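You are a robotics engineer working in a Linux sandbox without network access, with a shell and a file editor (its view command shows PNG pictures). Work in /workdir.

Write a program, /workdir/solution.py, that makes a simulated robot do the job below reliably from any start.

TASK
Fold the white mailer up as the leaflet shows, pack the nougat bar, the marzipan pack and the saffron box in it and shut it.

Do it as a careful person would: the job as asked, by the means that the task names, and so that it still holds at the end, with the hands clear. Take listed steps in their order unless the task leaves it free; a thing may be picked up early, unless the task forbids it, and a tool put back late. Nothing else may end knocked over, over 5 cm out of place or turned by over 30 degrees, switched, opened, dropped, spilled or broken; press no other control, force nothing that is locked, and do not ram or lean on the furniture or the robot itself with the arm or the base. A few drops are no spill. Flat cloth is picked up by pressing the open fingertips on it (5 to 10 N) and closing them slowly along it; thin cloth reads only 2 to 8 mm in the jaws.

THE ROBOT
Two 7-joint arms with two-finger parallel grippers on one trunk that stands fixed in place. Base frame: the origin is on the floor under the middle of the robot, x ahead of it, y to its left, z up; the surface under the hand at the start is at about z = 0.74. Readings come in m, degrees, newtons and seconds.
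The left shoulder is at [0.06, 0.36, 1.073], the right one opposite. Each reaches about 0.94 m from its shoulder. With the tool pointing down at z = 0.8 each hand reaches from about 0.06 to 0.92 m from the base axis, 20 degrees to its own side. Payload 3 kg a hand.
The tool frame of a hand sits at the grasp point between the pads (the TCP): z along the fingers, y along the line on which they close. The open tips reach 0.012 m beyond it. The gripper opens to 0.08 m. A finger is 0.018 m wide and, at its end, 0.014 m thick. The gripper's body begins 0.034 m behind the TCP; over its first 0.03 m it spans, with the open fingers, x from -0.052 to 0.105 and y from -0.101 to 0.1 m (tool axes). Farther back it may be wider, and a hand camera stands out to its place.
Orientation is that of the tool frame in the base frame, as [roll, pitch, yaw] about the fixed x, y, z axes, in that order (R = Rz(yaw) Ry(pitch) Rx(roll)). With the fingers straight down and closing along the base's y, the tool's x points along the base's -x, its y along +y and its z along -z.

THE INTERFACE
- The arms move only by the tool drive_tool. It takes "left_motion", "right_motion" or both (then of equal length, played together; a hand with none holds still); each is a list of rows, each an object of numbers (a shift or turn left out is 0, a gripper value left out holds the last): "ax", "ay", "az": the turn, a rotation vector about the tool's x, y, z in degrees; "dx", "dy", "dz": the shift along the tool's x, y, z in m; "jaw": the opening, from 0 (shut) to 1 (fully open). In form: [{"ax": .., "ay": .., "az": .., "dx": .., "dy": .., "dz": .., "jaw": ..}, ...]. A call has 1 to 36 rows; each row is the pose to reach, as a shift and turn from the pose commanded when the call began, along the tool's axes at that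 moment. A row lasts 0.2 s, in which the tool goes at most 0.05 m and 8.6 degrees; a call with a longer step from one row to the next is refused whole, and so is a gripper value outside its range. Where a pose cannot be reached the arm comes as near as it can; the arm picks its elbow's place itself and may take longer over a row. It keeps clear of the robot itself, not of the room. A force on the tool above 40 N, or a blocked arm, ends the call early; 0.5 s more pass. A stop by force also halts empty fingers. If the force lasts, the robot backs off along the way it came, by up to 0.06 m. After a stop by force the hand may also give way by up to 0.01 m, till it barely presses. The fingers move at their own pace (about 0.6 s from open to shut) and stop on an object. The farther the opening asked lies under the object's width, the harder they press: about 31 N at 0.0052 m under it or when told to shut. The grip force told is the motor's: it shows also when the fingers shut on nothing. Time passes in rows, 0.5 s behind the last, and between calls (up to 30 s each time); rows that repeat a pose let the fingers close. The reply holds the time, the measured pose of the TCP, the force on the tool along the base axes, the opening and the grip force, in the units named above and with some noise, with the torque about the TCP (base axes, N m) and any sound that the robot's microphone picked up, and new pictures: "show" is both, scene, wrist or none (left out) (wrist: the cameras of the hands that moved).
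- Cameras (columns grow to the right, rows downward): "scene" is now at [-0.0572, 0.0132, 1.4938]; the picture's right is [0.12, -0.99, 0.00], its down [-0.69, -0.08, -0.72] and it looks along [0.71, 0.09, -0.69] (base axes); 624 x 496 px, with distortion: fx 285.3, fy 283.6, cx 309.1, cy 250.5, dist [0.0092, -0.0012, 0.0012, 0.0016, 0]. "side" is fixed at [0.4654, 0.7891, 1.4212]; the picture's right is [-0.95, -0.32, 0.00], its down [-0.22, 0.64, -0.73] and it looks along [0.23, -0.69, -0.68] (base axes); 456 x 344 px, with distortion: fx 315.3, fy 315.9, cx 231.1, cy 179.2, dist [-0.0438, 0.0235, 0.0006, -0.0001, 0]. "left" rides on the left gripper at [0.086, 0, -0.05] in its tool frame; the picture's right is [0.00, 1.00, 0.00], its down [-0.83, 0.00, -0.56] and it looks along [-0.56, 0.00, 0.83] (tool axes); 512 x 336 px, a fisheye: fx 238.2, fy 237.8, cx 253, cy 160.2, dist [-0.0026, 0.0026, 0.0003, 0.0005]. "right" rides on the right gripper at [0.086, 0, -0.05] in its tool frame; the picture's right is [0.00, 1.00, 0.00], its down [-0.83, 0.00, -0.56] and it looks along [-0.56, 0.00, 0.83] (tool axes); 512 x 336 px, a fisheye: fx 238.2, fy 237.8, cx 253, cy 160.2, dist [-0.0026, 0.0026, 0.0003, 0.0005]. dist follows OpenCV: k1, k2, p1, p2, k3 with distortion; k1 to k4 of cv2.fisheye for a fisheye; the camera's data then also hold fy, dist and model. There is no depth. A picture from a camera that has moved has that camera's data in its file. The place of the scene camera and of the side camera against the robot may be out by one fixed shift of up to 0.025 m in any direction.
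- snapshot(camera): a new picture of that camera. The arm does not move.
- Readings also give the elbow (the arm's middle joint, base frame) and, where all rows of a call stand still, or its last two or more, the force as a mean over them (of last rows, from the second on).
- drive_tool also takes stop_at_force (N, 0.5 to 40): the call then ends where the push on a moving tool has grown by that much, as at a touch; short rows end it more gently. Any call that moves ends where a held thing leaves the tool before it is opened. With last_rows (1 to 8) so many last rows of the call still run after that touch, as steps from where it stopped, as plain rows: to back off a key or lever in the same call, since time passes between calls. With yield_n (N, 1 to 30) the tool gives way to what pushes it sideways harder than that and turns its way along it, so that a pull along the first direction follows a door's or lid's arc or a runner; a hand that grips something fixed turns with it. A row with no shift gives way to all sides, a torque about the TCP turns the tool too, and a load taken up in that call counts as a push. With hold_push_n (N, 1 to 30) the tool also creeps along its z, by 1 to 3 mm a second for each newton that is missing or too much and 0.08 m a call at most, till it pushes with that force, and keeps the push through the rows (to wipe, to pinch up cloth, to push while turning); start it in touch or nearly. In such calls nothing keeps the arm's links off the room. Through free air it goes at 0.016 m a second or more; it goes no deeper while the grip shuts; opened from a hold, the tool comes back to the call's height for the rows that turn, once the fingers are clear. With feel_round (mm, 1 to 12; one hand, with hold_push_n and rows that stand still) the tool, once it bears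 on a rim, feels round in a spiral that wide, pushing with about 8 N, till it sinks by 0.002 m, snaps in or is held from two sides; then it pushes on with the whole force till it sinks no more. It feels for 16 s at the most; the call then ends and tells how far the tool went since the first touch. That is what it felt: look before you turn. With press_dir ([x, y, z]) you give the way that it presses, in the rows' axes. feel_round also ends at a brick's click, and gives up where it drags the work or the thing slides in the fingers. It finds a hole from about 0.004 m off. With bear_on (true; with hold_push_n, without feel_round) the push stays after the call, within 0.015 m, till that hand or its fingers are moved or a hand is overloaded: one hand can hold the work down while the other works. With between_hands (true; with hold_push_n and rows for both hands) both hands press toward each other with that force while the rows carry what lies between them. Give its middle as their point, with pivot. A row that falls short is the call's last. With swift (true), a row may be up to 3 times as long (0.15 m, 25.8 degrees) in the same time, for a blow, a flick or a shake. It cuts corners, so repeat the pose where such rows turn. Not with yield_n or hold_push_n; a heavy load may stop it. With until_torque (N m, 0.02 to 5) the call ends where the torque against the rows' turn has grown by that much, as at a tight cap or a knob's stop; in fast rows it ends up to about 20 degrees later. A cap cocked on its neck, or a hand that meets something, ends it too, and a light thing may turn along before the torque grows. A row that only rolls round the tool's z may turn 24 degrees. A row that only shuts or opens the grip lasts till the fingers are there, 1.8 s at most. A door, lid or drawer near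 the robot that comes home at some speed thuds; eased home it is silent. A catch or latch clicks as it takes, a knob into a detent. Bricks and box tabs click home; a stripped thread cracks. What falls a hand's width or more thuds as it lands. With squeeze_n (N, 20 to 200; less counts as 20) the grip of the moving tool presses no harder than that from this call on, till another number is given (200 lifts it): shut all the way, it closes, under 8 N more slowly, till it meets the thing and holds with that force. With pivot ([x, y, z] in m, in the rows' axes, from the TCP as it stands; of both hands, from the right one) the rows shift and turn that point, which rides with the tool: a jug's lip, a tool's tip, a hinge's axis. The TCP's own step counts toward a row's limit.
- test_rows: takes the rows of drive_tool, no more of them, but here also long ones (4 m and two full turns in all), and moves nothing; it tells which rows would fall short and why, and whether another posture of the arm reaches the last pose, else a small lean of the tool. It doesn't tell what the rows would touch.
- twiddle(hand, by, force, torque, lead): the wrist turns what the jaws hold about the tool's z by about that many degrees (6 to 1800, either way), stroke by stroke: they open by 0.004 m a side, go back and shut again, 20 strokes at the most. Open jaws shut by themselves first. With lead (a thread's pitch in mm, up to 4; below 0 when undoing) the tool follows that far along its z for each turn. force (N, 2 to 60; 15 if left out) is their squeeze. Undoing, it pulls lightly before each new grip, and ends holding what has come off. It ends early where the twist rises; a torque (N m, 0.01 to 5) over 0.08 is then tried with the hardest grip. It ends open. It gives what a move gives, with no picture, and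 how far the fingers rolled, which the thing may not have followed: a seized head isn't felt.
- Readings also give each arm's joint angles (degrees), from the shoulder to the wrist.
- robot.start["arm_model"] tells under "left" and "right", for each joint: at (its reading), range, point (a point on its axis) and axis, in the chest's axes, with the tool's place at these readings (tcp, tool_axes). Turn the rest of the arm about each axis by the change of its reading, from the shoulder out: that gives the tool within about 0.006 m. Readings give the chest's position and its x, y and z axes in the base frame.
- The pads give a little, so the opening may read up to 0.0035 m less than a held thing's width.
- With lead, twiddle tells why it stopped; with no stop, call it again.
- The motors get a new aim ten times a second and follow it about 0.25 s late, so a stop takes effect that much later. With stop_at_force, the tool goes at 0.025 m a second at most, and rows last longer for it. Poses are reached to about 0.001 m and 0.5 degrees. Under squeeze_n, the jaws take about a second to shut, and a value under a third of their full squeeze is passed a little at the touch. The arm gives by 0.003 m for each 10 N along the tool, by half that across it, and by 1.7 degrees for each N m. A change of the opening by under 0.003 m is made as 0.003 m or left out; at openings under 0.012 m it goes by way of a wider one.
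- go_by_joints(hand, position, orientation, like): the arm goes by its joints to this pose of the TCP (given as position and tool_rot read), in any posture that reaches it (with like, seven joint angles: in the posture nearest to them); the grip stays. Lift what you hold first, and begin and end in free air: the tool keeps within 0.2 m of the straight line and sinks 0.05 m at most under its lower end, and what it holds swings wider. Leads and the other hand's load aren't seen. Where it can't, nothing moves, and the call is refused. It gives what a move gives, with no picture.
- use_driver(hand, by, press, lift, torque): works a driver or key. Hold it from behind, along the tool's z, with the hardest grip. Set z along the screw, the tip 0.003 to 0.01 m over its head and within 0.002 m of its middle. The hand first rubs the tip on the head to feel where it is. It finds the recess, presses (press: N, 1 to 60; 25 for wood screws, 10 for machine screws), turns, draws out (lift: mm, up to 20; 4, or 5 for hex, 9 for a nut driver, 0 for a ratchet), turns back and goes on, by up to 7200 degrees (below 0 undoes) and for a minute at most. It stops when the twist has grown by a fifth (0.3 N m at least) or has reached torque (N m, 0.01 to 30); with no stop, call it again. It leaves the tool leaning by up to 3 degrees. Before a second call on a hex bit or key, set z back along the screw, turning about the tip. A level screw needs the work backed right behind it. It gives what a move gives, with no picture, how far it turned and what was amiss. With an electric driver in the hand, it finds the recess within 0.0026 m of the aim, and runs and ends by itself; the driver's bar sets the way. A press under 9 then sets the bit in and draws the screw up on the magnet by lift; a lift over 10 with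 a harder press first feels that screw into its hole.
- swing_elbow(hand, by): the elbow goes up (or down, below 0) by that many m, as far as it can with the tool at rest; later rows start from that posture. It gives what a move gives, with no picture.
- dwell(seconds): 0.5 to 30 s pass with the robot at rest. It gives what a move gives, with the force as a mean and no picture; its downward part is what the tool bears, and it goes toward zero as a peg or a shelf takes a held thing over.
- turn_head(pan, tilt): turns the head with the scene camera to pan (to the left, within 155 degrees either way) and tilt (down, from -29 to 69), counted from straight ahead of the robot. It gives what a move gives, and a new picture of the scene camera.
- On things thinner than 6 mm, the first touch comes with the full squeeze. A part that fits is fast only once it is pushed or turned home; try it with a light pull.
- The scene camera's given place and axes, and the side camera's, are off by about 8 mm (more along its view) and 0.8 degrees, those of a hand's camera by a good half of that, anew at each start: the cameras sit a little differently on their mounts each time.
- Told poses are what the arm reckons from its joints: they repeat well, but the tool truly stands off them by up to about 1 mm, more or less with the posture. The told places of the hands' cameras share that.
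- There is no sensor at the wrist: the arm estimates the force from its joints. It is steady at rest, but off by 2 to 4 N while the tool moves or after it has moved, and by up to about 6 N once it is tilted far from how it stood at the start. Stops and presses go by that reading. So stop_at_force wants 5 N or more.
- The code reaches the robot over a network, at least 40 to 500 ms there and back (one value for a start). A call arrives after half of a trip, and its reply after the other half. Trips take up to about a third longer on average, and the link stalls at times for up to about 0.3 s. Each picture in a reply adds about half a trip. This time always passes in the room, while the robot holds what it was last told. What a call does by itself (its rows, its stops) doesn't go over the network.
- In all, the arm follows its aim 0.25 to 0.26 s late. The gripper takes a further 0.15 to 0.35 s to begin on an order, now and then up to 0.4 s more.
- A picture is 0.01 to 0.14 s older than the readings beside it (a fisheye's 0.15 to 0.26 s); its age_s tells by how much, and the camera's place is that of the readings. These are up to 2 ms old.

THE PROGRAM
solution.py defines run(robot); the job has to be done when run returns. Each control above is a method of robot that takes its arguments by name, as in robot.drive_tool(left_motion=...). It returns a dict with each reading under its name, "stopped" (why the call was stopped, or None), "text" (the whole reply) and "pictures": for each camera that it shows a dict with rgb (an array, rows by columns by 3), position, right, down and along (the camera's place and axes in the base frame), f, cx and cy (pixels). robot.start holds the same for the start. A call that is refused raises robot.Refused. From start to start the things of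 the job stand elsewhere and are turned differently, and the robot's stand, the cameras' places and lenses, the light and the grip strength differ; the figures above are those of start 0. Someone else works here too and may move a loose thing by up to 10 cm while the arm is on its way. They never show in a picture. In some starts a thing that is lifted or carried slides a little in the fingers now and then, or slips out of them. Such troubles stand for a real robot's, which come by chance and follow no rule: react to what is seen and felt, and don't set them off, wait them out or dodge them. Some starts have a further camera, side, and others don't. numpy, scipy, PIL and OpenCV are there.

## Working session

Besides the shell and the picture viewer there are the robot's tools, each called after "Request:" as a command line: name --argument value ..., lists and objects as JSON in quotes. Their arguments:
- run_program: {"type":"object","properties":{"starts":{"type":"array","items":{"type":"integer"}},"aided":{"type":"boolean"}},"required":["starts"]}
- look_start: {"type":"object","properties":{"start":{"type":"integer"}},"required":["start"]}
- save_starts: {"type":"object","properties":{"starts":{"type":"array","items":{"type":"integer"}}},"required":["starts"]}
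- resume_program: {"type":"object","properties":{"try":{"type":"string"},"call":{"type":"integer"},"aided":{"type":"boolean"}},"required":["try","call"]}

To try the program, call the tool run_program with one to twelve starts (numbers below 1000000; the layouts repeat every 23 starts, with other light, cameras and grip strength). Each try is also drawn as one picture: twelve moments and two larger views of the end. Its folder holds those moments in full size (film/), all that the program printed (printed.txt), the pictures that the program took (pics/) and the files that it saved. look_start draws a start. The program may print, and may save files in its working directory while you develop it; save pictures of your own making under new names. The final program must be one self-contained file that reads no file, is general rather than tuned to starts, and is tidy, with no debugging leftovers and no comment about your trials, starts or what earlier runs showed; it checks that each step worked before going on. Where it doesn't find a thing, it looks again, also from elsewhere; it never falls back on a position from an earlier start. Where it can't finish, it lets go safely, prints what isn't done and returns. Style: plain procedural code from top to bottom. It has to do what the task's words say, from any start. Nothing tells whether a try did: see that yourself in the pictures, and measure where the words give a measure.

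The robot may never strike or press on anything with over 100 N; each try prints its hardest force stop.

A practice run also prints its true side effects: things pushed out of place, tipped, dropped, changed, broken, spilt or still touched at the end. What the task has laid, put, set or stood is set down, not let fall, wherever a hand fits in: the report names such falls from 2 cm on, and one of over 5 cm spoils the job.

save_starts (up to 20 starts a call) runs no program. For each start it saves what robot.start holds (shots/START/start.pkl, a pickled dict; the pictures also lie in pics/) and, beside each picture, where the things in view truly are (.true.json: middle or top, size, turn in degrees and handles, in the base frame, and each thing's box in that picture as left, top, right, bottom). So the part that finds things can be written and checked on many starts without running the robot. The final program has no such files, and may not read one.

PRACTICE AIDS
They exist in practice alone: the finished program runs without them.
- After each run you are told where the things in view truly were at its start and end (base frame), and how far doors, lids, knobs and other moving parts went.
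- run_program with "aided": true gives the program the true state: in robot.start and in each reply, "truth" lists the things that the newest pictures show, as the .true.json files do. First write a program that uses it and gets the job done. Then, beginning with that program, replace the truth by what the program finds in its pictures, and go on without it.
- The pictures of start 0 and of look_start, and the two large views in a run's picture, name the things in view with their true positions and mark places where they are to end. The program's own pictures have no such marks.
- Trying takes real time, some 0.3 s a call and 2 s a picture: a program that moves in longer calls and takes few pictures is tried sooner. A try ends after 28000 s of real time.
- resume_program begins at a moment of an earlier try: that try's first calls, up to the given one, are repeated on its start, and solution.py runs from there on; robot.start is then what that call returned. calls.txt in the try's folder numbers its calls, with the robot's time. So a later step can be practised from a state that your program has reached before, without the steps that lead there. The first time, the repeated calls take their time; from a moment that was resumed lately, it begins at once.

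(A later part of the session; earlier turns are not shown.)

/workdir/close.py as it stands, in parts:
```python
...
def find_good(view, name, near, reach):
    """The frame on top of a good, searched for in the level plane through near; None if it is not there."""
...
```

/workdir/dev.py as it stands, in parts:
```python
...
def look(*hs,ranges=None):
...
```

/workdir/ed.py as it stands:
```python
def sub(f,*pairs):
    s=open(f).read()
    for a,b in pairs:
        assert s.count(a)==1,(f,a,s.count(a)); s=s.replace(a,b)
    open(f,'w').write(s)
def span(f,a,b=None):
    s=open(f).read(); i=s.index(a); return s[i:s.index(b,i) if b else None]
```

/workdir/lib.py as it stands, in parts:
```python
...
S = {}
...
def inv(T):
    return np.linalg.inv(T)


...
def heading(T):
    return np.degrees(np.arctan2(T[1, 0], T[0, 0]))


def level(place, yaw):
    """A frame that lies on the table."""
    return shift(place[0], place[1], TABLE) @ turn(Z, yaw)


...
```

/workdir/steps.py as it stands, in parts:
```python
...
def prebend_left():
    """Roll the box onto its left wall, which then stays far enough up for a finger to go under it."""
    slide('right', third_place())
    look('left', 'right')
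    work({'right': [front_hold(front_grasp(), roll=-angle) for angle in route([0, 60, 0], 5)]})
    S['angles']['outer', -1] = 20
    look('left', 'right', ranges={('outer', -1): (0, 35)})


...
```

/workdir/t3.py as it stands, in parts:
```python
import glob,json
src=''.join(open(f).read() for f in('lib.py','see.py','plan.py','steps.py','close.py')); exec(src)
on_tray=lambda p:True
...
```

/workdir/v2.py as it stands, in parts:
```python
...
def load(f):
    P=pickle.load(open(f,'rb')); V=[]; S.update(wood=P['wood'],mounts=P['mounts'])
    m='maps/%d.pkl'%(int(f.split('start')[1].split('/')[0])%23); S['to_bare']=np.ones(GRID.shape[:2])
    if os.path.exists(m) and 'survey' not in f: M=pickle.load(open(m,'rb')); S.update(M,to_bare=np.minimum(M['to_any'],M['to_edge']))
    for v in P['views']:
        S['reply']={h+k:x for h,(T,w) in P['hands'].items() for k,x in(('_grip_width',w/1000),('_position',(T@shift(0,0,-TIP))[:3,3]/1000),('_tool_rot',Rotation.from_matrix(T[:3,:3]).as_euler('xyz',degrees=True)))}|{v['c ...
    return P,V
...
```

Request:
run_program --starts '[41,42,43,44,45]' --aided true

```text
start 41: the program ran to its end; ended at 514 s after 240 calls; force stops 0; side effects: none; picture: runs/107_start41/film.png
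truly, at the start (base frame, m): white mailer middle [0.581, 0.266, 0.741], turned -57.0 degrees; nougat bar middle [0.676, -0.208, 0.754], turned -78.0 degrees; white mailer inside top [0.584, 0.268, 0.743], turned -57.0 degrees; marzipan pack middle [0.593, -0.225, 0.755], turned -78.0 degrees; saffron box middle [0.51, -0.243, 0.754], turned -78.0 degrees; goods tray middle [0.593, -0.225, 0.746], turned -78.0 degrees; white mailer front wall middle [0.506, 0.218, 0.741], turned to 0.0 degrees (shut 90.0, open 0.0); white mailer left front ear middle [0.442, 0.319, 0.741], turned to -0.0 degrees (shut 90.0, open 0.0); white mailer left outer wall middle [0.51, 0.377, 0.741], turned to -0.0 degrees (shut 90.0, open 0.0); white mailer right front ear middle [0.571, 0.117, 0.741], turned to -0.0 degrees (shut 90.0, open 0.0); white mailer left wall top middle [0.49, 0.408, 0.741], turned to 0.0 degrees (shut 90.0, open 0.0); white mailer right outer wall middle [0.652, 0.155, 0.741], turned to -0.0 degrees (shut 90.0, open 0.0); white mailer back wall middle [0.657, 0.315, 0.741], turned to -0.0 degrees (shut 90.0, open 0.0); white mailer right inner wall middle [0.692, 0.093, 0.741], turned to 0.0 degrees (shut 90.0, open 0.0); white mailer left inner wall middle [0.47, 0.439, 0.741], turned to 0.0 degrees (shut 90.0, open 0.0); white mailer left back ear middle [0.591, 0.415, 0.741], turned to 0.0 degrees (shut 90.0, open 0.0)
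truly, at the end (base frame, m): white mailer middle [0.571, 0.099, 0.741], turned -90.0 degrees; nougat bar middle [0.676, -0.208, 0.754], turned -78.0 degrees; white mailer inside top [0.575, 0.099, 0.743], turned -90.0 degrees; marzipan pack middle [0.623, -0.233, 0.755], turned -76.0 degrees; saffron box middle [0.51, -0.243, 0.754], turned -78.0 degrees; goods tray middle [0.593, -0.225, 0.746], turned -78.0 degrees; white mailer right lid wing middle [0.674, -0.012, 0.84], turned to 0.1 degrees (shut 90.0, open 0.0); white mailer right wall top middle [0.572, 0.004, 0.808], turned to 92.6 degrees (shut 90.0, open 0.0); white mailer right back ear middle [0.604, 0.004, 0.774], turned to 89.5 degrees (shut 90.0, open 0.0); white mailer right outer wall middle [0.572, 0.001, 0.775], turned to 89.6 degrees (shut 90.0, open 0.0); white mailer right inner wall middle [0.572, 0.008, 0.775], turned to 86.7 degrees (shut 90.0, open 0.0); white mailer left lid wing middle [0.673, 0.212, 0.84], turned to 0.1 degrees (shut 90.0, open 0.0); white mailer left wall top middle [0.571, 0.195, 0.809], turned to 88.7 degrees (shut 90.0, open 0.0); white mailer right front ear middle [0.54, 0.004, 0.774], turned to 89.5 degrees (shut 90.0, open 0.0); white mailer left outer wall middle [0.571, 0.198, 0.775], turned to 89.6 degrees (shut 90.0, open 0.0); white mailer left front ear middle [0.539, 0.195, 0.774], turned to 89.5 degrees (shut 90.0, open 0.0)
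truly, parts that move: white mailer front wall turns from 90 (shut) to 0 (open) degrees: 0 at the start, 0 to 153.5 on the way, 89.3 at the end; white mailer left front ear turns from 90 (shut) to 0 (open) degrees: -0 at the start, -41.5 to 163.3 on the way, 89.5 at the end; white mailer left outer wall turns from 90 (shut) to 0 (open) degrees: -0 at the start, -0 to 90.4 on the way, 89.6 at the end; white mailer right front ear turns from 90 (shut) to 0 (open) degrees: -0 at the start, -41.5 to 172 on the way, 89.5 at the end; white mailer left wall top turns from 90 (shut) to 0 (open) degrees: 0 at the start, -2.3 to 89.5 on the way, 88.7 at the end; white mailer right outer wall turns from 90 (shut) to 0 (open) degrees: -0 at the start, -0 to 90 on the way, 89.6 at the end; white mailer back wall turns from 90 (shut) to 0 (open) degrees: -0 at the start, -0 to 92.2 on the way, 89.2 at the end; white mailer right inner wall turns from 90 (shut) to 0 (open) degrees: 0 at the start, 0 to 100.9 on the way, 86.7 at the end

start 42: the program ran to its end; ended at 601 s after 296 calls; force stops 0; side effects: none; picture: runs/107_start42/film.png
truly, at the start (base frame, m): white mailer middle [0.616, 0.035, 0.741], turned 9.0 degrees; nougat bar middle [0.686, -0.278, 0.754], turned 9.0 degrees; white mailer inside top [0.616, 0.039, 0.743], turned 9.0 degrees; marzipan pack middle [0.698, -0.362, 0.755], turned 9.0 degrees; saffron box middle [0.711, -0.446, 0.754], turned 9.0 degrees; white mailer right back ear middle [0.722, 0.141, 0.741], turned to 0.0 degrees (shut 90.0, open 0.0); white mailer back wall middle [0.603, 0.124, 0.741], turned to -0.0 degrees (shut 90.0, open 0.0); white mailer right lid wing middle [0.7, 0.228, 0.741], turned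 to 0.0 degrees (shut 90.0, open 0.0); white mailer right outer wall middle [0.747, 0.055, 0.741], turned to -0.0 degrees (shut 90.0, open 0.0); white mailer lid middle [0.589, 0.211, 0.741], turned to -0.0 degrees (shut 90.0, open 0.0); white mailer right wall top middle [0.783, 0.06, 0.741], turned to 0.0 degrees (shut 90.0, open 0.0); white mailer right inner wall middle [0.819, 0.066, 0.741], turned to 0.0 degrees (shut 90.0, open 0.0); white mailer tuck flap middle [0.576, 0.295, 0.741], turned to -0.0 degrees (shut 90.0, open 0.0); white mailer right front ear middle [0.748, -0.035, 0.741], turned to -0.0 degrees (shut 90.0, open 0.0); white mailer left back ear middle [0.484, 0.104, 0.741], turned to 0.0 degrees (shut 90.0, open 0.0); white mailer front wall middle [0.63, -0.054, 0.741], turned to 0.0 degrees (shut 90.0, open 0.0)
truly, at the end (base frame, m): white mailer middle [0.619, 0.031, 0.741], turned -93.0 degrees; nougat bar middle [0.623, 0.03, 0.769], turned 88.0 degrees; white mailer inside top [0.623, 0.031, 0.743], turned -93.0 degrees; marzipan pack middle [0.623, 0.065, 0.752], turned -4.0 degrees; saffron box middle [0.611, -0.007, 0.751], turned -2.0 degrees; white mailer right wall top middle [0.614, -0.064, 0.808], turned to 92.6 degrees (shut 90.0, open 0.0); white mailer lid middle [0.619, 0.031, 0.806], turned to 91.3 degrees (shut 90.0, open 0.0); white mailer right lid wing middle [0.616, -0.056, 0.781], turned to 89.1 degrees (shut 90.0, open 0.0); white mailer right inner wall middle [0.615, -0.06, 0.775], turned to 86.8 degrees (shut 90.0, open 0.0); white mailer right outer wall middle [0.614, -0.067, 0.775], turned to 89.6 degrees (shut 90.0, open 0.0); white mailer right front ear middle [0.583, -0.062, 0.774], turned to 89.5 degrees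 (shut 90.0, open 0.0); white mailer right back ear middle [0.645, -0.065, 0.773], turned to 89.5 degrees (shut 90.0, open 0.0); white mailer front wall middle [0.562, 0.034, 0.775], turned to 89.2 degrees (shut 90.0, open 0.0); white mailer tuck flap middle [0.565, 0.034, 0.774], turned to 88.3 degrees (shut 90.0, open 0.0); white mailer back wall middle [0.675, 0.029, 0.775], turned to 91.1 degrees (shut 90.0, open 0.0); white mailer left wall top middle [0.623, 0.126, 0.809], turned to 89.7 degrees (shut 90.0, open 0.0)
truly, parts that move: white mailer right back ear turns from 90 (shut) to 0 (open) degrees: 0 at the start, 0 to 172 on the way, 89.5 at the end; white mailer back wall turns from 90 (shut) to 0 (open) degrees: -0 at the start, -0 to 91.9 on the way, 91.1 at the end; white mailer right lid wing turns from 90 (shut) to 0 (open) degrees: 0 at the start, -2.5 to 96.5 on the way, 89.1 at the end; white mailer right outer wall turns from 90 (shut) to 0 (open) degrees: -0 at the start, -0 to 90.4 on the way, 89.6 at the end; white mailer lid turns from 90 (shut) to 0 (open) degrees: -0 at the start, -88.9 to 91.3 on the way, 91.3 at the end; white mailer right wall top turns from 90 (shut) to 0 (open) degrees: 0 at the start, 0 to 98.2 on the way, 92.6 at the end; white mailer right inner wall turns from 90 (shut) to 0 (open) degrees: 0 at the start, 0 to 100.5 on the way, 86.8 at the end; white mailer tuck flap turns from 90 (shut) to 0 (open) degrees: -0 at the start, -0.2 to 152.6 on the way, 88.3 at the end

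start 43: the program ran to its end; ended at 613 s after 290 calls; force stops 0; side effects: none; picture: runs/107_start43/film.png
truly, at the start (base frame, m): white mailer middle [0.598, 0.124, 0.741], turned -61.0 degrees; nougat bar middle [0.583, -0.415, 0.754], turned -159.0 degrees; white mailer inside top [0.601, 0.126, 0.743], turned -61.0 degrees; marzipan pack middle [0.552, -0.336, 0.755], turned -159.0 degrees; saffron box middle [0.521, -0.256, 0.754], turned -159.0 degrees; goods tray middle [0.552, -0.336, 0.746], turned -159.0 degrees; white mailer front wall middle [0.519, 0.08, 0.741], turned to 0.0 degrees (shut 90.0, open 0.0); white mailer left front ear middle [0.462, 0.186, 0.741], turned to -0.0 degrees (shut 90.0, open 0.0); white mailer right front ear middle [0.578, -0.024, 0.741], turned to -0.0 degrees (shut 90.0, open 0.0); white mailer left outer wall middle [0.534, 0.239, 0.741], turned to -0.0 degrees (shut 90.0, open 0.0); white mailer left wall top middle [0.516, 0.272, 0.741], turned to 0.0 degrees (shut 90.0, open 0.0); white mailer right outer wall middle [0.661, 0.008, 0.741], turned to -0.0 degrees (shut 90.0, open 0.0); white mailer back wall middle [0.676, 0.167, 0.741], turned to -0.0 degrees (shut 90.0, open 0.0); white mailer left inner wall middle [0.498, 0.303, 0.741], turned to 0.0 degrees (shut 90.0, open 0.0); white mailer right wall top middle [0.679, -0.024, 0.741], turned to 0.0 degrees (shut 90.0, open 0.0); white mailer left back ear middle [0.617, 0.272, 0.741], turned to 0.0 degrees (shut 90.0, open 0.0)
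truly, at the end (base frame, m): white mailer middle [0.607, 0.017, 0.741], turned -92.0 degrees; nougat bar middle [0.614, 0.017, 0.769], turned -93.0 degrees; white mailer inside top [0.611, 0.017, 0.743], turned -92.0 degrees; marzipan pack middle [0.612, 0.051, 0.752], turned 179.0 degrees; saffron box middle [0.599, -0.021, 0.751], turned 179.0 degrees; white mailer right wall top middle [0.604, -0.078, 0.808], turned to 92.2 degrees (shut 90.0, open 0.0); white mailer lid middle [0.608, 0.017, 0.806], turned to 91.2 degrees (shut 90.0, open 0.0); white mailer right lid wing middle [0.606, -0.07, 0.781], turned to 89.1 degrees (shut 90.0, open 0.0); white mailer right inner wall middle [0.605, -0.074, 0.775], turned to 87.2 degrees (shut 90.0, open 0.0); white mailer right outer wall middle [0.604, -0.081, 0.775], turned to 89.6 degrees (shut 90.0, open 0.0); white mailer right front ear middle [0.573, -0.077, 0.774], turned to 89.5 degrees (shut 90.0, open 0.0); white mailer right back ear middle [0.635, -0.079, 0.773], turned to 89.5 degrees (shut 90.0, open 0.0); white mailer front wall middle [0.551, 0.019, 0.775], turned to 89.3 degrees (shut 90.0, open 0.0); white mailer tuck flap middle [0.554, 0.019, 0.774], turned to 88.4 degrees (shut 90.0, open 0.0); white mailer back wall middle [0.663, 0.015, 0.775], turned to 91.1 degrees (shut 90.0, open 0.0); white mailer left wall top middle [0.61, 0.112, 0.809], turned to 90.1 degrees (shut 90.0, open 0.0)
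truly, parts that move: white mailer front wall turns from 90 (shut) to 0 (open) degrees: 0 at the start, 0 to 152 on the way, 89.3 at the end; white mailer left front ear turns from 90 (shut) to 0 (open) degrees: -0 at the start, -36.3 to 161.7 on the way, 89.5 at the end; white mailer right front ear turns from 90 (shut) to 0 (open) degrees: -0 at the start, -36.3 to 170.8 on the way, 89.5 at the end; white mailer left outer wall turns from 90 (shut) to 0 (open) degrees: -0 at the start, -0 to 90.4 on the way, 89.6 at the end; white mailer left wall top turns from 90 (shut) to 0 (open) degrees: 0 at the start, -2.4 to 96.2 on the way, 90.1 at the end; white mailer right outer wall turns from 90 (shut) to 0 (open) degrees: -0 at the start, -0 to 90.1 on the way, 89.6 at the end; white mailer back wall turns from 90 (shut) to 0 (open) degrees: -0 at the start, -0 to 91.9 on the way, 91.1 at the end; white mailer left inner wall turns from 90 (shut) to 0 (open) degrees: 0 at the start, -2.2 to 109.4 on the way, 89.2 at the end
solution.py:1623: UserWarning: Optimal rotation is not uniquely or poorly defined for the given sets of vectors.
  P,Q=np.array(P),np.array(Q); R=Rotation.align_vectors(Q-Q.mean(0),P-P.mean(0))[0].as_matrix()

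start 44: the program ran to its end; ended at 670 s after 291 calls; force stops 0; side effects: none; picture: runs/107_start44/film.png
truly, at the start (base frame, m): white mailer middle [0.521, 0.239, 0.741], turned -86.0 degrees; nougat bar middle [0.411, -0.093, 0.754], turned 49.0 degrees; white mailer inside top [0.525, 0.239, 0.743], turned -86.0 degrees; marzipan pack middle [0.476, -0.148, 0.755], turned 49.0 degrees; saffron box middle [0.541, -0.203, 0.754], turned 49.0 degrees; white mailer front wall middle [0.431, 0.233, 0.741], turned to 0.0 degrees (shut 90.0, open 0.0); white mailer right outer wall middle [0.529, 0.107, 0.741], turned to -0.0 degrees (shut 90.0, open 0.0); white mailer right front ear middle [0.44, 0.114, 0.741], turned to -0.0 degrees (shut 90.0, open 0.0); goods tray middle [0.476, -0.148, 0.746], turned 49.0 degrees; white mailer back wall middle [0.611, 0.245, 0.741], turned to -0.0 degrees (shut 90.0, open 0.0); white mailer right wall top middle [0.532, 0.071, 0.741], turned to 0.0 degrees (shut 90.0, open 0.0); white mailer right back ear middle [0.617, 0.125, 0.741], turned to 0.0 degrees (shut 90.0, open 0.0); white mailer left front ear middle [0.425, 0.353, 0.741], turned to -0.0 degrees (shut 90.0, open 0.0); white mailer left outer wall middle [0.513, 0.371, 0.741], turned to -0.0 degrees (shut 90.0, open 0.0); white mailer right inner wall middle [0.534, 0.034, 0.741], turned to 0.0 degrees (shut 90.0, open 0.0); white mailer left back ear middle [0.602, 0.365, 0.741], turned to 0.0 degrees (shut 90.0, open 0.0)
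truly, at the end (base frame, m): white mailer middle [0.563, 0.141, 0.741], turned -94.0 degrees; nougat bar middle [0.569, 0.139, 0.769], turned 86.0 degrees; white mailer inside top [0.567, 0.14, 0.743], turned -94.0 degrees; marzipan pack middle [0.569, 0.175, 0.752], turned -6.0 degrees; saffron box middle [0.554, 0.103, 0.751], turned -7.0 degrees; white mailer right wall top middle [0.556, 0.046, 0.808], turned to 91.7 degrees (shut 90.0, open 0.0); white mailer lid middle [0.564, 0.141, 0.806], turned to 91.3 degrees (shut 90.0, open 0.0); white mailer right lid wing middle [0.558, 0.053, 0.781], turned to 89.1 degrees (shut 90.0, open 0.0); white mailer right inner wall middle [0.556, 0.05, 0.775], turned to 87.7 degrees (shut 90.0, open 0.0); white mailer right outer wall middle [0.556, 0.042, 0.775], turned to 89.6 degrees (shut 90.0, open 0.0); white mailer right front ear middle [0.524, 0.048, 0.774], turned to 89.5 degrees (shut 90.0, open 0.0); white mailer right back ear middle [0.586, 0.043, 0.773], turned to 89.5 degrees (shut 90.0, open 0.0); white mailer front wall middle [0.507, 0.145, 0.775], turned to 89.3 degrees (shut 90.0, open 0.0); white mailer tuck flap middle [0.51, 0.145, 0.774], turned to 88.3 degrees (shut 90.0, open 0.0); white mailer back wall middle [0.619, 0.136, 0.775], turned to 91.1 degrees (shut 90.0, open 0.0); white mailer left wall top middle [0.571, 0.236, 0.808], turned to 91.3 degrees (shut 90.0, open 0.0)
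truly, parts that move: white mailer front wall turns from 90 (shut) to 0 (open) degrees: 0 at the start, 0 to 152.3 on the way, 89.3 at the end; white mailer right outer wall turns from 90 (shut) to 0 (open) degrees: -0 at the start, -0 to 90.4 on the way, 89.6 at the end; white mailer right front ear turns from 90 (shut) to 0 (open) degrees: -0 at the start, -37.3 to 172 on the way, 89.5 at the end; white mailer back wall turns from 90 (shut) to 0 (open) degrees: -0 at the start, -0 to 91.8 on the way, 91.1 at the end; white mailer right wall top turns from 90 (shut) to 0 (open) degrees: 0 at the start, 0 to 98.2 on the way, 91.7 at the end; white mailer right back ear turns from 90 (shut) to 0 (open) degrees: 0 at the start, 0 to 170.8 on the way, 89.5 at the end; white mailer left front ear turns from 90 (shut) to 0 (open) degrees: -0 at the start, -37.3 to 164.5 on the way, 89.5 at the end; white mailer left outer wall turns from 90 (shut) to 0 (open) degrees: -0 at the start, -0 to 90.4 on the way, 89.6 at the end

start 45: the program ran to its end; ended at 602 s after 300 calls; force stops 0; side effects: none; picture: runs/107_start45/film.png
truly, at the start (base frame, m): white mailer middle [0.562, 0.257, 0.741], turned -79.0 degrees; nougat bar middle [0.735, -0.126, 0.754], turned -104.0 degrees; white mailer inside top [0.566, 0.257, 0.743], turned -79.0 degrees; marzipan pack middle [0.652, -0.105, 0.755], turned -104.0 degrees; saffron box middle [0.57, -0.085, 0.754], turned -104.0 degrees; white mailer front wall middle [0.474, 0.24, 0.741], turned to 0.0 degrees (shut 90.0, open 0.0); goods tray middle [0.652, -0.105, 0.746], turned -104.0 degrees; white mailer left front ear middle [0.452, 0.358, 0.741], turned to -0.0 degrees (shut 90.0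, open 0.0); white mailer right front ear middle [0.498, 0.122, 0.741], turned to -0.0 degrees (shut 90.0, open 0.0); white mailer left outer wall middle [0.537, 0.386, 0.741], turned to -0.0 degrees (shut 90.0, open 0.0); white mailer right outer wall middle [0.587, 0.127, 0.741], turned to -0.0 degrees (shut 90.0, open 0.0); white mailer back wall middle [0.651, 0.274, 0.741], turned to -0.0 degrees (shut 90.0, open 0.0); white mailer left wall top middle [0.53, 0.423, 0.741], turned to 0.0 degrees (shut 90.0, open 0.0); white mailer right inner wall middle [0.601, 0.055, 0.741], turned to 0.0 degrees (shut 90.0, open 0.0); white mailer left back ear middle [0.626, 0.391, 0.741], turned to 0.0 degrees (shut 90.0, open 0.0); white mailer right wall top middle [0.594, 0.091, 0.741], turned to 0.0 degrees (shut 90.0, open 0.0)
truly, at the end (base frame, m): white mailer middle [0.584, 0.165, 0.741], turned -90.0 degrees; nougat bar middle [0.589, 0.164, 0.769], turned -90.0 degrees; white mailer inside top [0.588, 0.165, 0.743], turned -90.0 degrees; marzipan pack middle [0.587, 0.199, 0.752], turned 180.0 degrees; saffron box middle [0.578, 0.126, 0.751], turned -177.0 degrees; white mailer left wall top middle [0.584, 0.26, 0.808], turned to 91.1 degrees (shut 90.0, open 0.0); white mailer lid middle [0.584, 0.165, 0.807], turned to 90.6 degrees (shut 90.0, open 0.0); white mailer left lid wing middle [0.585, 0.252, 0.782], turned to 89.1 degrees (shut 90.0, open 0.0); white mailer left inner wall middle [0.584, 0.256, 0.775], turned to 88.3 degrees (shut 90.0, open 0.0); white mailer left outer wall middle [0.584, 0.263, 0.775], turned to 89.6 degrees (shut 90.0, open 0.0); white mailer left front ear middle [0.552, 0.26, 0.774], turned to 89.5 degrees (shut 90.0,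 open 0.0); white mailer left back ear middle [0.615, 0.26, 0.773], turned to 89.5 degrees (shut 90.0, open 0.0); white mailer tuck flap middle [0.53, 0.165, 0.775], turned to 89.1 degrees (shut 90.0, open 0.0); white mailer front wall middle [0.527, 0.165, 0.775], turned to 89.3 degrees (shut 90.0, open 0.0); white mailer back wall middle [0.64, 0.165, 0.775], turned to 91.1 degrees (shut 90.0, open 0.0); white mailer right wall top middle [0.584, 0.069, 0.809], turned to 90.0 degrees (shut 90.0, open 0.0)
truly, parts that move: white mailer front wall turns from 90 (shut) to 0 (open) degrees: 0 at the start, 0 to 151.6 on the way, 89.3 at the end; white mailer left front ear turns from 90 (shut) to 0 (open) degrees: -0 at the start, -35.1 to 162.4 on the way, 89.5 at the end; white mailer right front ear turns from 90 (shut) to 0 (open) degrees: -0 at the start, -35.1 to 172 on the way, 89.5 at the end; white mailer left outer wall turns from 90 (shut) to 0 (open) degrees: -0 at the start, -0 to 90.4 on the way, 89.6 at the end; white mailer right outer wall turns from 90 (shut) to 0 (open) degrees: -0 at the start, -0 to 90.4 on the way, 89.6 at the end; white mailer back wall turns from 90 (shut) to 0 (open) degrees: -0 at the start, -0 to 92.3 on the way, 91.1 at the end; white mailer left wall top turns from 90 (shut) to 0 (open) degrees: 0 at the start, -0.1 to 91.1 on the way, 91.1 at the end; white mailer right inner wall turns from 90 (shut) to 0 (open) degrees: 0 at the start, 0 to 109.7 on the way, 89.4 at the end
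```

```bash
cd /workdir
tail -22 runs/107_start41/log.txt | cut -c1-200; ./mv 107_start41 12 150; for s in 41 42 43 44 45; do grep -E "prebend|take_flap|FAIL" runs/107_start$s/log.txt | cut -c1-100; done
```

```text
151 ears_in ok 104/124 was [ 1 -1] 0 err [ 1.6 -1.6] 0.2   FW=88 rFE=89(-5) rBE=88 
170 slide [570 100] -90
177 pack_goods ok 96/99 was [-1 -1] -0 err [-0.1  1.8] -0.0   FW=89 L=-54 rT=93(-3) rI=87(+3) 
181 good marzipan pack 0.60 [ 593 -225  755] (array([-2.4, -1.6]), -2)
183 good marzipan pack 0.83 [ 593 -225  755] (array([-2.6, -0. ]), -2)
189 good marzipan pack 0.53 [ 623 -233  755] (array([-27.4,  20.7]), -88)
191 good marzipan pack 0.61 [ 623 -233  755] (array([28.1, 21.8]), -86)
193 good marzipan pack 0.60 [ 623 -233  755] (array([27.7, 20.3]), -88)
199 good marzipan pack 0.55 [ 623 -233  755] (array([-26.4,  20.4]), -89)
201 good marzipan pack 0.61 [ 623 -233  755] (array([27.1, 22. ]), -88)
203 good marzipan pack 0.58 [ 623 -233  755] (array([27.3, 18.9]), -88)
209 good marzipan pack 0.54 [ 623 -233  755] (array([-26.4,  20.4]), -89)
211 good marzipan pack 0.59 [ 623 -233  755] (array([27.8, 20.8]), -88)
213 good marzipan pack 0.60 [ 623 -233  755] (array([27.7, 20.3]), -88)
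219 good marzipan pack 0.52 [ 623 -233  755] (array([-27.4,  20.7]), -89)
221 good marzipan pack 0.63 [ 623 -233  755] (array([28.1, 21.8]), -86)
223 good marzipan pack 0.59 [ 623 -233  755] (array([27.9, 21.3]), -88)
229 good marzipan pack 0.53 [ 623 -233  755] (array([-27.4,  20.7]), -89)
231 good marzipan pack 0.58 [ 623 -233  755] (array([28.2, 20.2]), -86)
233 good marzipan pack 0.59 [ 623 -233  755] (array([27.3, 20.9]), -86)
237 TROUBLE in pack_goods the marzipan pack could not be packed
240 end l[-300  -31  270] F[ 1 -1  1] w24 r[357  64 127] F[ 3 -1  2] w68 box [ 0 -2  0] [0 0 0] | rI=87
222 swing/pick l[-300 -31 270] F[ 1 -2 1] w24 r[350 90 110] F[ 0 -1 2] w68 [ 96 410 1394] [ 282 -348 1312]
224 swing/pick l[-301 -31 270] F[ 2 -2 1] w24 r[358 65 34] F[ 0 -2 3] w68 [ 96 410 1394] [ 314 -344 1278]
225 pick/pack l[-301 -31 270] F[ 2 -2 0] w24 r[358 65 26] F[ 0 -4 4] w68 stopped in row 1 (right hand): the force on the tool changed by as much as wa
226 lift_off/pick l[-301 -31 270] F[ 2 -1 1] w24 r[358 65 27] F[-1 -2 4] w68 [ 96 410 1394] [ 317 -344 1274]
227 lift_off/pick l[-300 -31 270] F[ 0 -1 1] w24 r[358 64 127] F[ 1 -1 1] w68 [ 96 410 1394] [ 271 -346 1322]
228 swing/search_good l[-300 -32 270] F[0 0 1] w24 r[328 -30 220] F[0 0 4] w68 [ 95 410 1394] [ 139 -339 1389]
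230 swing/pick l[-301 -31 270] F[1 0 2] w24 r[297 76 110] F[ 0 -2 1] w68 [ 95 410 1394] [ 279 -330 1313]
232 swing/pick l[-300 -31 270] F[ 1 -2 2] w24 r[351 88 110] F[-1 -1 3] w68 [ 96 410 1394] [ 281 -350 1313]
234 swing/pick l[-301 -31 270] F[ 1 -1 1] w24 r[358 64 35] F[0 0 3] w68 [ 96 410 1394] [ 313 -345 1279]
235 pick/pack l[-301 -32 270] F[ 2 -1 1] w24 r[358 64 26] F[ 2 -1 2] w68 stopped in row 1 (right hand): the force on the tool changed by as much as wa
236 lift_off/pick l[-301 -31 270] F[ 2 -1 1] w24 r[358 64 27] F[ 2 -1 2] w68 [ 96 410 1394] [ 317 -344 1274]
237 lift_off/pick l[-300 -31 270] F[ 1 -1 1] w24 r[357 64 127] F[ 3 -1 2] w68 [ 96 410 1394] [ 271 -347 1322]
94 prebend_left ok 154/164 was [1 1] -0 err [-0.4  0.6] -0.3   FW=90 lFE=85(-3) lBE=62(-5) 
98 prebend_left ok 129/162 was [1 0] -0 err [ 0.7 -0.3] 0.1 tilt [0 2] est 0  FW=90 lFE=84(-3) lBE=6
102 take_flap ok 131/149 was [1 0] 0 err [ 2.6 -0.1] -0.0 tilt [0 2] est 0  FW=90 L=-38(+6) lFE=84(-
93 prebend_left ok 171/173 was [ 2 -2] 0 err [ 1.1 -1.3] -0.2   FW=90 lFE=84(-4) lBE=61(-4) 
97 prebend_left ok 161/166 was [ 2 -2] -0 err [ 2.9 -1.9] 0.0   FW=90 lFE=84(-4) lBE=61(-4) lO=22 
101 take_flap ok 164/166 was [ 2 -2] 0 err [ 0.9 -2. ] 0.1   FW=90 L=-36 lFE=84(-4) 
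94 prebend_left ok 169/175 was [0 2] 0 err [-0.2 -0.5] -0.0   FW=90 lBE=63(-5) 
98 prebend_left ok 140/159 was [2 0] 0 err [ 8.4 -1.9] 0.7 tilt [0 3] est 0  FW=90 lBE=62(-5) lO=21 
102 take_flap ok 148/162 was [ 8 -2] 1 err [ 2.2 -0.6] -0.0 tilt [0 2] est 0  FW=90 L=-36(+4) 
94 prebend_left ok 164/165 was [1 2] -0 err [-0.3 -0.6] -0.3   FW=90 lFE=85(-3) lBE=63(-6) 
98 prebend_left ok 143/157 was [ 1 -1] -1 err [ 1.9 -0.9] -0.2 tilt [0 1] est 0  FW=90 lFE=85(-3) lB
102 take_flap ok 130/143 was [ 1 -1] -0 err [ 2.3 -1. ] -0.1 tilt [0 1] est 0  FW=90 L=-36 lFE=85(-3
95 prebend_left ok 150/157 was [1 1] -0 err [ 1.2 -0.5] -0.1   FW=89 lBE=63(-3) 
99 prebend_left ok 108/136 was [4 0] -0 err [ 1.9 -0.9] 0.1 tilt [0 3] est 0  FW=90 lO=21(-3) rO=3(-
103 take_flap ok 135/160 was [ 2 -1] 0 err [ 4.6 -2.3] 0.6 tilt [0 2] est 0  FW=90 L=-36(+3) 
```

```bash
cd /workdir && grep -E "^(18[0-9]|19[0-9]) " runs/107_start41/moves.txt | sed -E 's/\[ *-?[0-9]+( +-?[0-9]+){6}\]//g; s/ +/ /g; s/l\[.*w24 //; s/\[[^]]*\] \[[^]]*\]$//' | cut -c1-200; cat g1.py; ls runs/107_start41/look_*marz* | head -5
```

```text
180 swing/search_good r[329 -31 220] F[ 1 -2 2] w30 
182 swing/pick r[307 15 111] F[ 2 -3 1] w68 
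184 swing/pick r[332 19 33] F[ 1 -2 1] w68 
185 pick/pack r[333 19 26] F[ 0 -2 3] w68 stopped in row 1 (right hand): the force on the tool changed by as much as was asked; the commanded pose now lies on the row's line, as far along as the tool 
186 lift_off/pick r[333 19 27] F[ 1 -1 2] w68 
187 lift_off/pick r[332 19 127] F[1 0 2] w68 
188 swing/search_good r[328 -30 221] F[-1 -1 2] w68 
190 swing/pick r[297 76 110] F[ 1 -2 1] w68 
192 swing/pick r[350 89 110] F[ 1 -1 3] w68 
194 swing/pick r[358 63 34] F[1 0 3] w68 
195 pick/pack r[357 64 26] F[-1 -3 4] w68 stopped in row 1 (right hand): the force on the tool changed by as much as was asked; the commanded pose now lies on the row's line, as far along as the tool 
196 lift_off/pick r[358 64 28] F[ 0 -3 4] w68 
197 lift_off/pick r[358 64 127] F[-1 0 2] w68 
198 swing/search_good r[328 -31 220] F[0 1 4] w68 
from v2 import *
ims=[]
for n in sys.argv[2:]:
    f=glob.glob('runs/%s*/look_%02d_*'%(sys.argv[1],int(n)))[0]; P,V=load(f); ims.append(cv2.resize(V[-1]['rgb'][...,::-1],None,fx=1.3,fy=1.3))
ims+=[0*ims[0]]*(len(ims)%2); cv2.imwrite('m.png',np.vstack([np.hstack(ims[k:k+2]) for k in range(0,len(ims),2)]))
runs/107_start41/look_18_marz.pkl
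runs/107_start41/look_19_marz.pkl
runs/107_start41/look_20_marz.pkl
runs/107_start41/look_21_marz.pkl
runs/107_start41/look_22_marz.pkl
```

```bash
cd /workdir && python3 g1.py 107_start41 19 20 21 22
```

```text
(no output)
```

View /workdir/m.png

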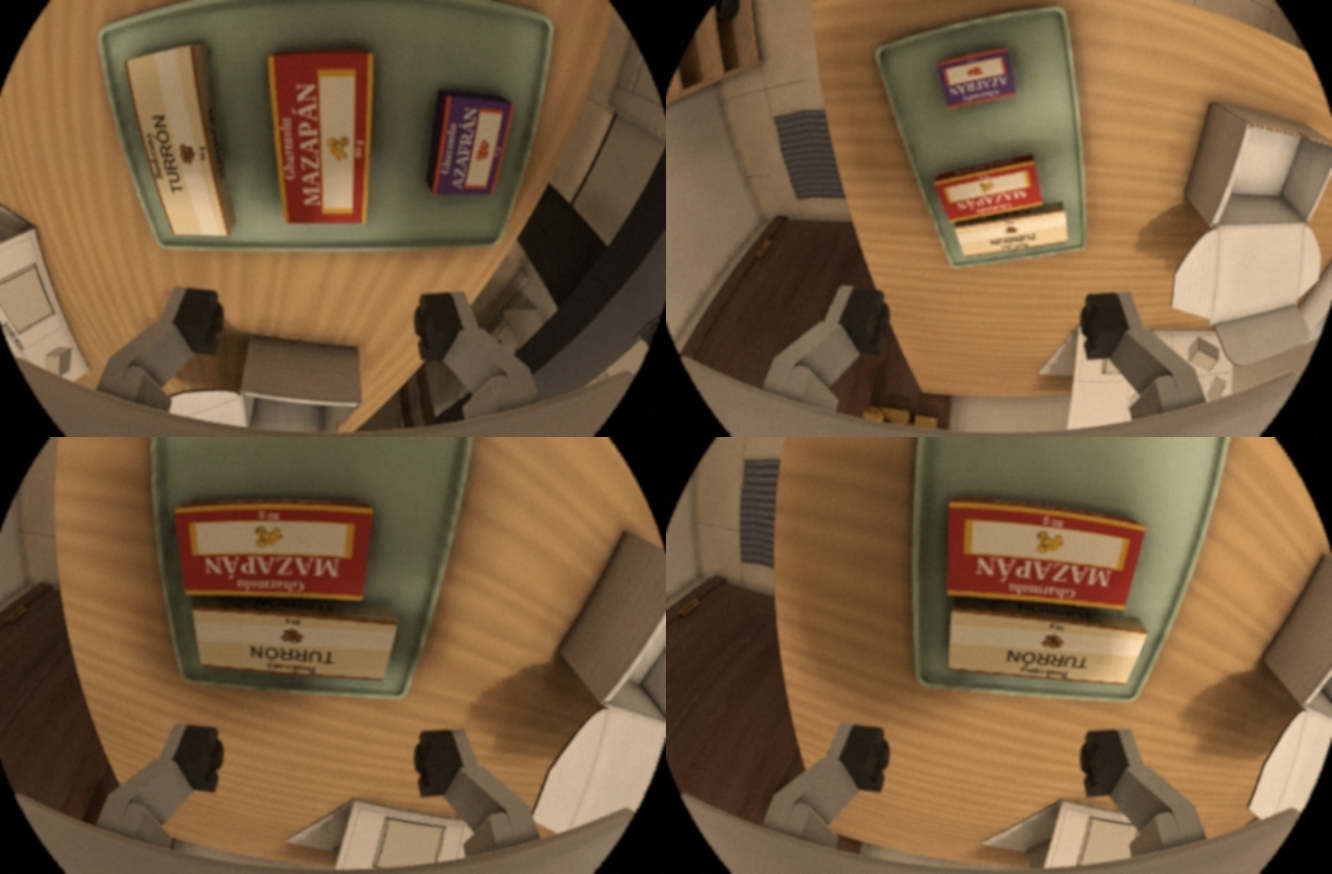

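```bash
cd /workdir && cat v2.py | head -20; python3 - <<'E'
from ed import sub
sub('steps.py',("""    look('left', 'right', ranges={('outer', -1): (0, 35)})
""",""))
E
cp close.py close_keep.py
cat > t5.py <<'E'
from v2 import *
import v1,os
exec(open('steps.py').read(),v1.__dict__); exec(open(sys.argv[1]).read(),v1.__dict__)
R={}
for d in sorted(sum([glob.glob('runs/%s*'%r) for r in sys.argv[2:]],[])):
    if not os.path.exists(d+'/mark_pack_goods.pkl'): continue
    M=pickle.load(open(d+'/mark_pack_goods.pkl','rb'))['S']
    for f in sorted(glob.glob(d+'/look_*_marz.pkl')+glob.glob(d+'/look_*_saff.pkl')+glob.glob(d+'/look_*_noug.pkl')):
        S.update({k:M[k] for k in('to_edge','to_tall','to_any','to_bare','tray','angles')}); P,V=load(f); S['box']=level(P['tfloor'][:3,3],heading(P['tfloor'])); n=P['name']; t=P['things'].get(n)
        T=v1.find_good(V[-1],n,P['near'],P['reach'])
        if T is None or not t: print(f[5:],'none',t and t['centre']); continue
        G=level(np.array(t['centre'])*1000,t['yaw']); e=np.r_[(inv(G)@T)[:2,3],(heading(T)-t['yaw']+90)%180-90]
        room=np.round(v1.crowding(V[-1],T,n),2) if hasattr(v1,'crowding') and P['reach']<100 else np.zeros(2)
        R.setdefault((n[:3],P['reach']),[]).append(e)
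        if np.abs(e).max()>(5 if P['reach']<100 else 12) or room.max()>0.1: print(f[5:],P['reach'],e.round(),room)
for k,e in R.items(): print(k,len(e),'mean',np.mean(e,0).round(1),'median abs',np.median(np.abs(e),0).round(1),'90%',np.percentile(np.abs(e),90,axis=0).round(1))
E
time python3 t5.py close.py 104 105 107 | grep -v "107_start41"
```

```text
# v2.py RUN N... : replay looks, draw overlay (top: estimate, bottom: truth)
from v1 import *
import v1,glob,os
def load(f):
    P=pickle.load(open(f,'rb')); V=[]; S.update(wood=P['wood'],mounts=P['mounts'])
    m='maps/%d.pkl'%(int(f.split('start')[1].split('/')[0])%23); S['to_bare']=np.ones(GRID.shape[:2])
    if os.path.exists(m) and 'survey' not in f: M=pickle.load(open(m,'rb')); S.update(M,to_bare=np.minimum(M['to_any'],M['to_edge']))
    for v in P['views']:
        S['reply']={h+k:x for h,(T,w) in P['hands'].items() for k,x in(('_grip_width',w/1000),('_position',(T@shift(0,0,-TIP))[:3,3]/1000),('_tool_rot',Rotation.from_matrix(T[:3,:3]).as_euler('xyz',degrees=True)))}|{v['camera']+'_grip_width':v['opening']/1000}; V.append(picture(v['camera'],dict(v['data'],rgb=cv2.imdecode(v['png'],1))))
    return P,V
def replay(f):
    P,V=load(f); n=len(set(v['camera'] for v in V)); V=V[-n:]
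    S.update(box=P['box'],angles=FLAT|{k:(0 if abs(a)<4 and k!='floor' else 90 if abs(a-90)<5 and k[0] in('outer','top','inner','front ear','back ear') else a) for k,a in P['angles'].items()}); it=iter(V); pic=v1.picture; v1.picture=lambda h:next(it)
    ok=look(*[v['camera'] for v in V],ranges=P['ranges']); v1.picture=pic; return P,V,ok
if __name__=='__main__':
  rows=[]
  for n in sys.argv[2:]:
    f=glob.glob('runs/%s*/look_%02d_*'%(sys.argv[1],int(n)))[0]; P,V,ok=replay(f); E=inv(P['tfloor'])@S['box']
    print(f,ok,E[:2,3],'%.1f'%heading(E)," ".join("%s:%d/%d@%.0f"%(k if isinstance(k,str) else "lr"[k[1]>0]+k[0].replace(" ",""),*v,S["angles"][k]) for k,v in S["shown"].items() if v[1]))
    r=[draw(v,1.2) for v in V]; rows.append(np.hstack(r+[0*r[0]]*(2-len(r))))
104_start33/look_22_saff.pkl 220 [11. -1. 88.] [0. 0.]
105_start56/look_23_saff.pkl 220 [11. -2. 88.] [0. 0.]
107_start44/look_22_saff.pkl 220 [-10.   5. -90.] [0. 0.]
('mar', 220) 17 mean [ -8.2   5.8 -26.1] median abs [3.2 2.  3.5] 90% [27.4 20.7 89. ]
('mar', 60) 22 mean [ 12.5   9.5 -39.5] median abs [2.4 1.8 1.8] 90% [28.  21.7 87.5]
('saf', 220) 11 mean [1.1 0.2 7.8] median abs [1.  1.2 4.5] 90% [11.3  2.1 88. ]
('saf', 60) 14 mean [0.3 0.1 0.3] median abs [0.8 0.9 2. ] 90% [1.7 1.5 3.2]
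('nou', 220) 11 mean [ 0.3 -0.1 -0.4] median abs [0.4 1.1 1. ] 90% [2.1 2.6 2. ]
('nou', 60) 10 mean [ 0.3 -0.4 -0.2] median abs [0.6 0.7 0.8] 90% [2.4 1.3 1.5]
real	0m13.605s
user	0m13.664s
sys	0m0.086s
```

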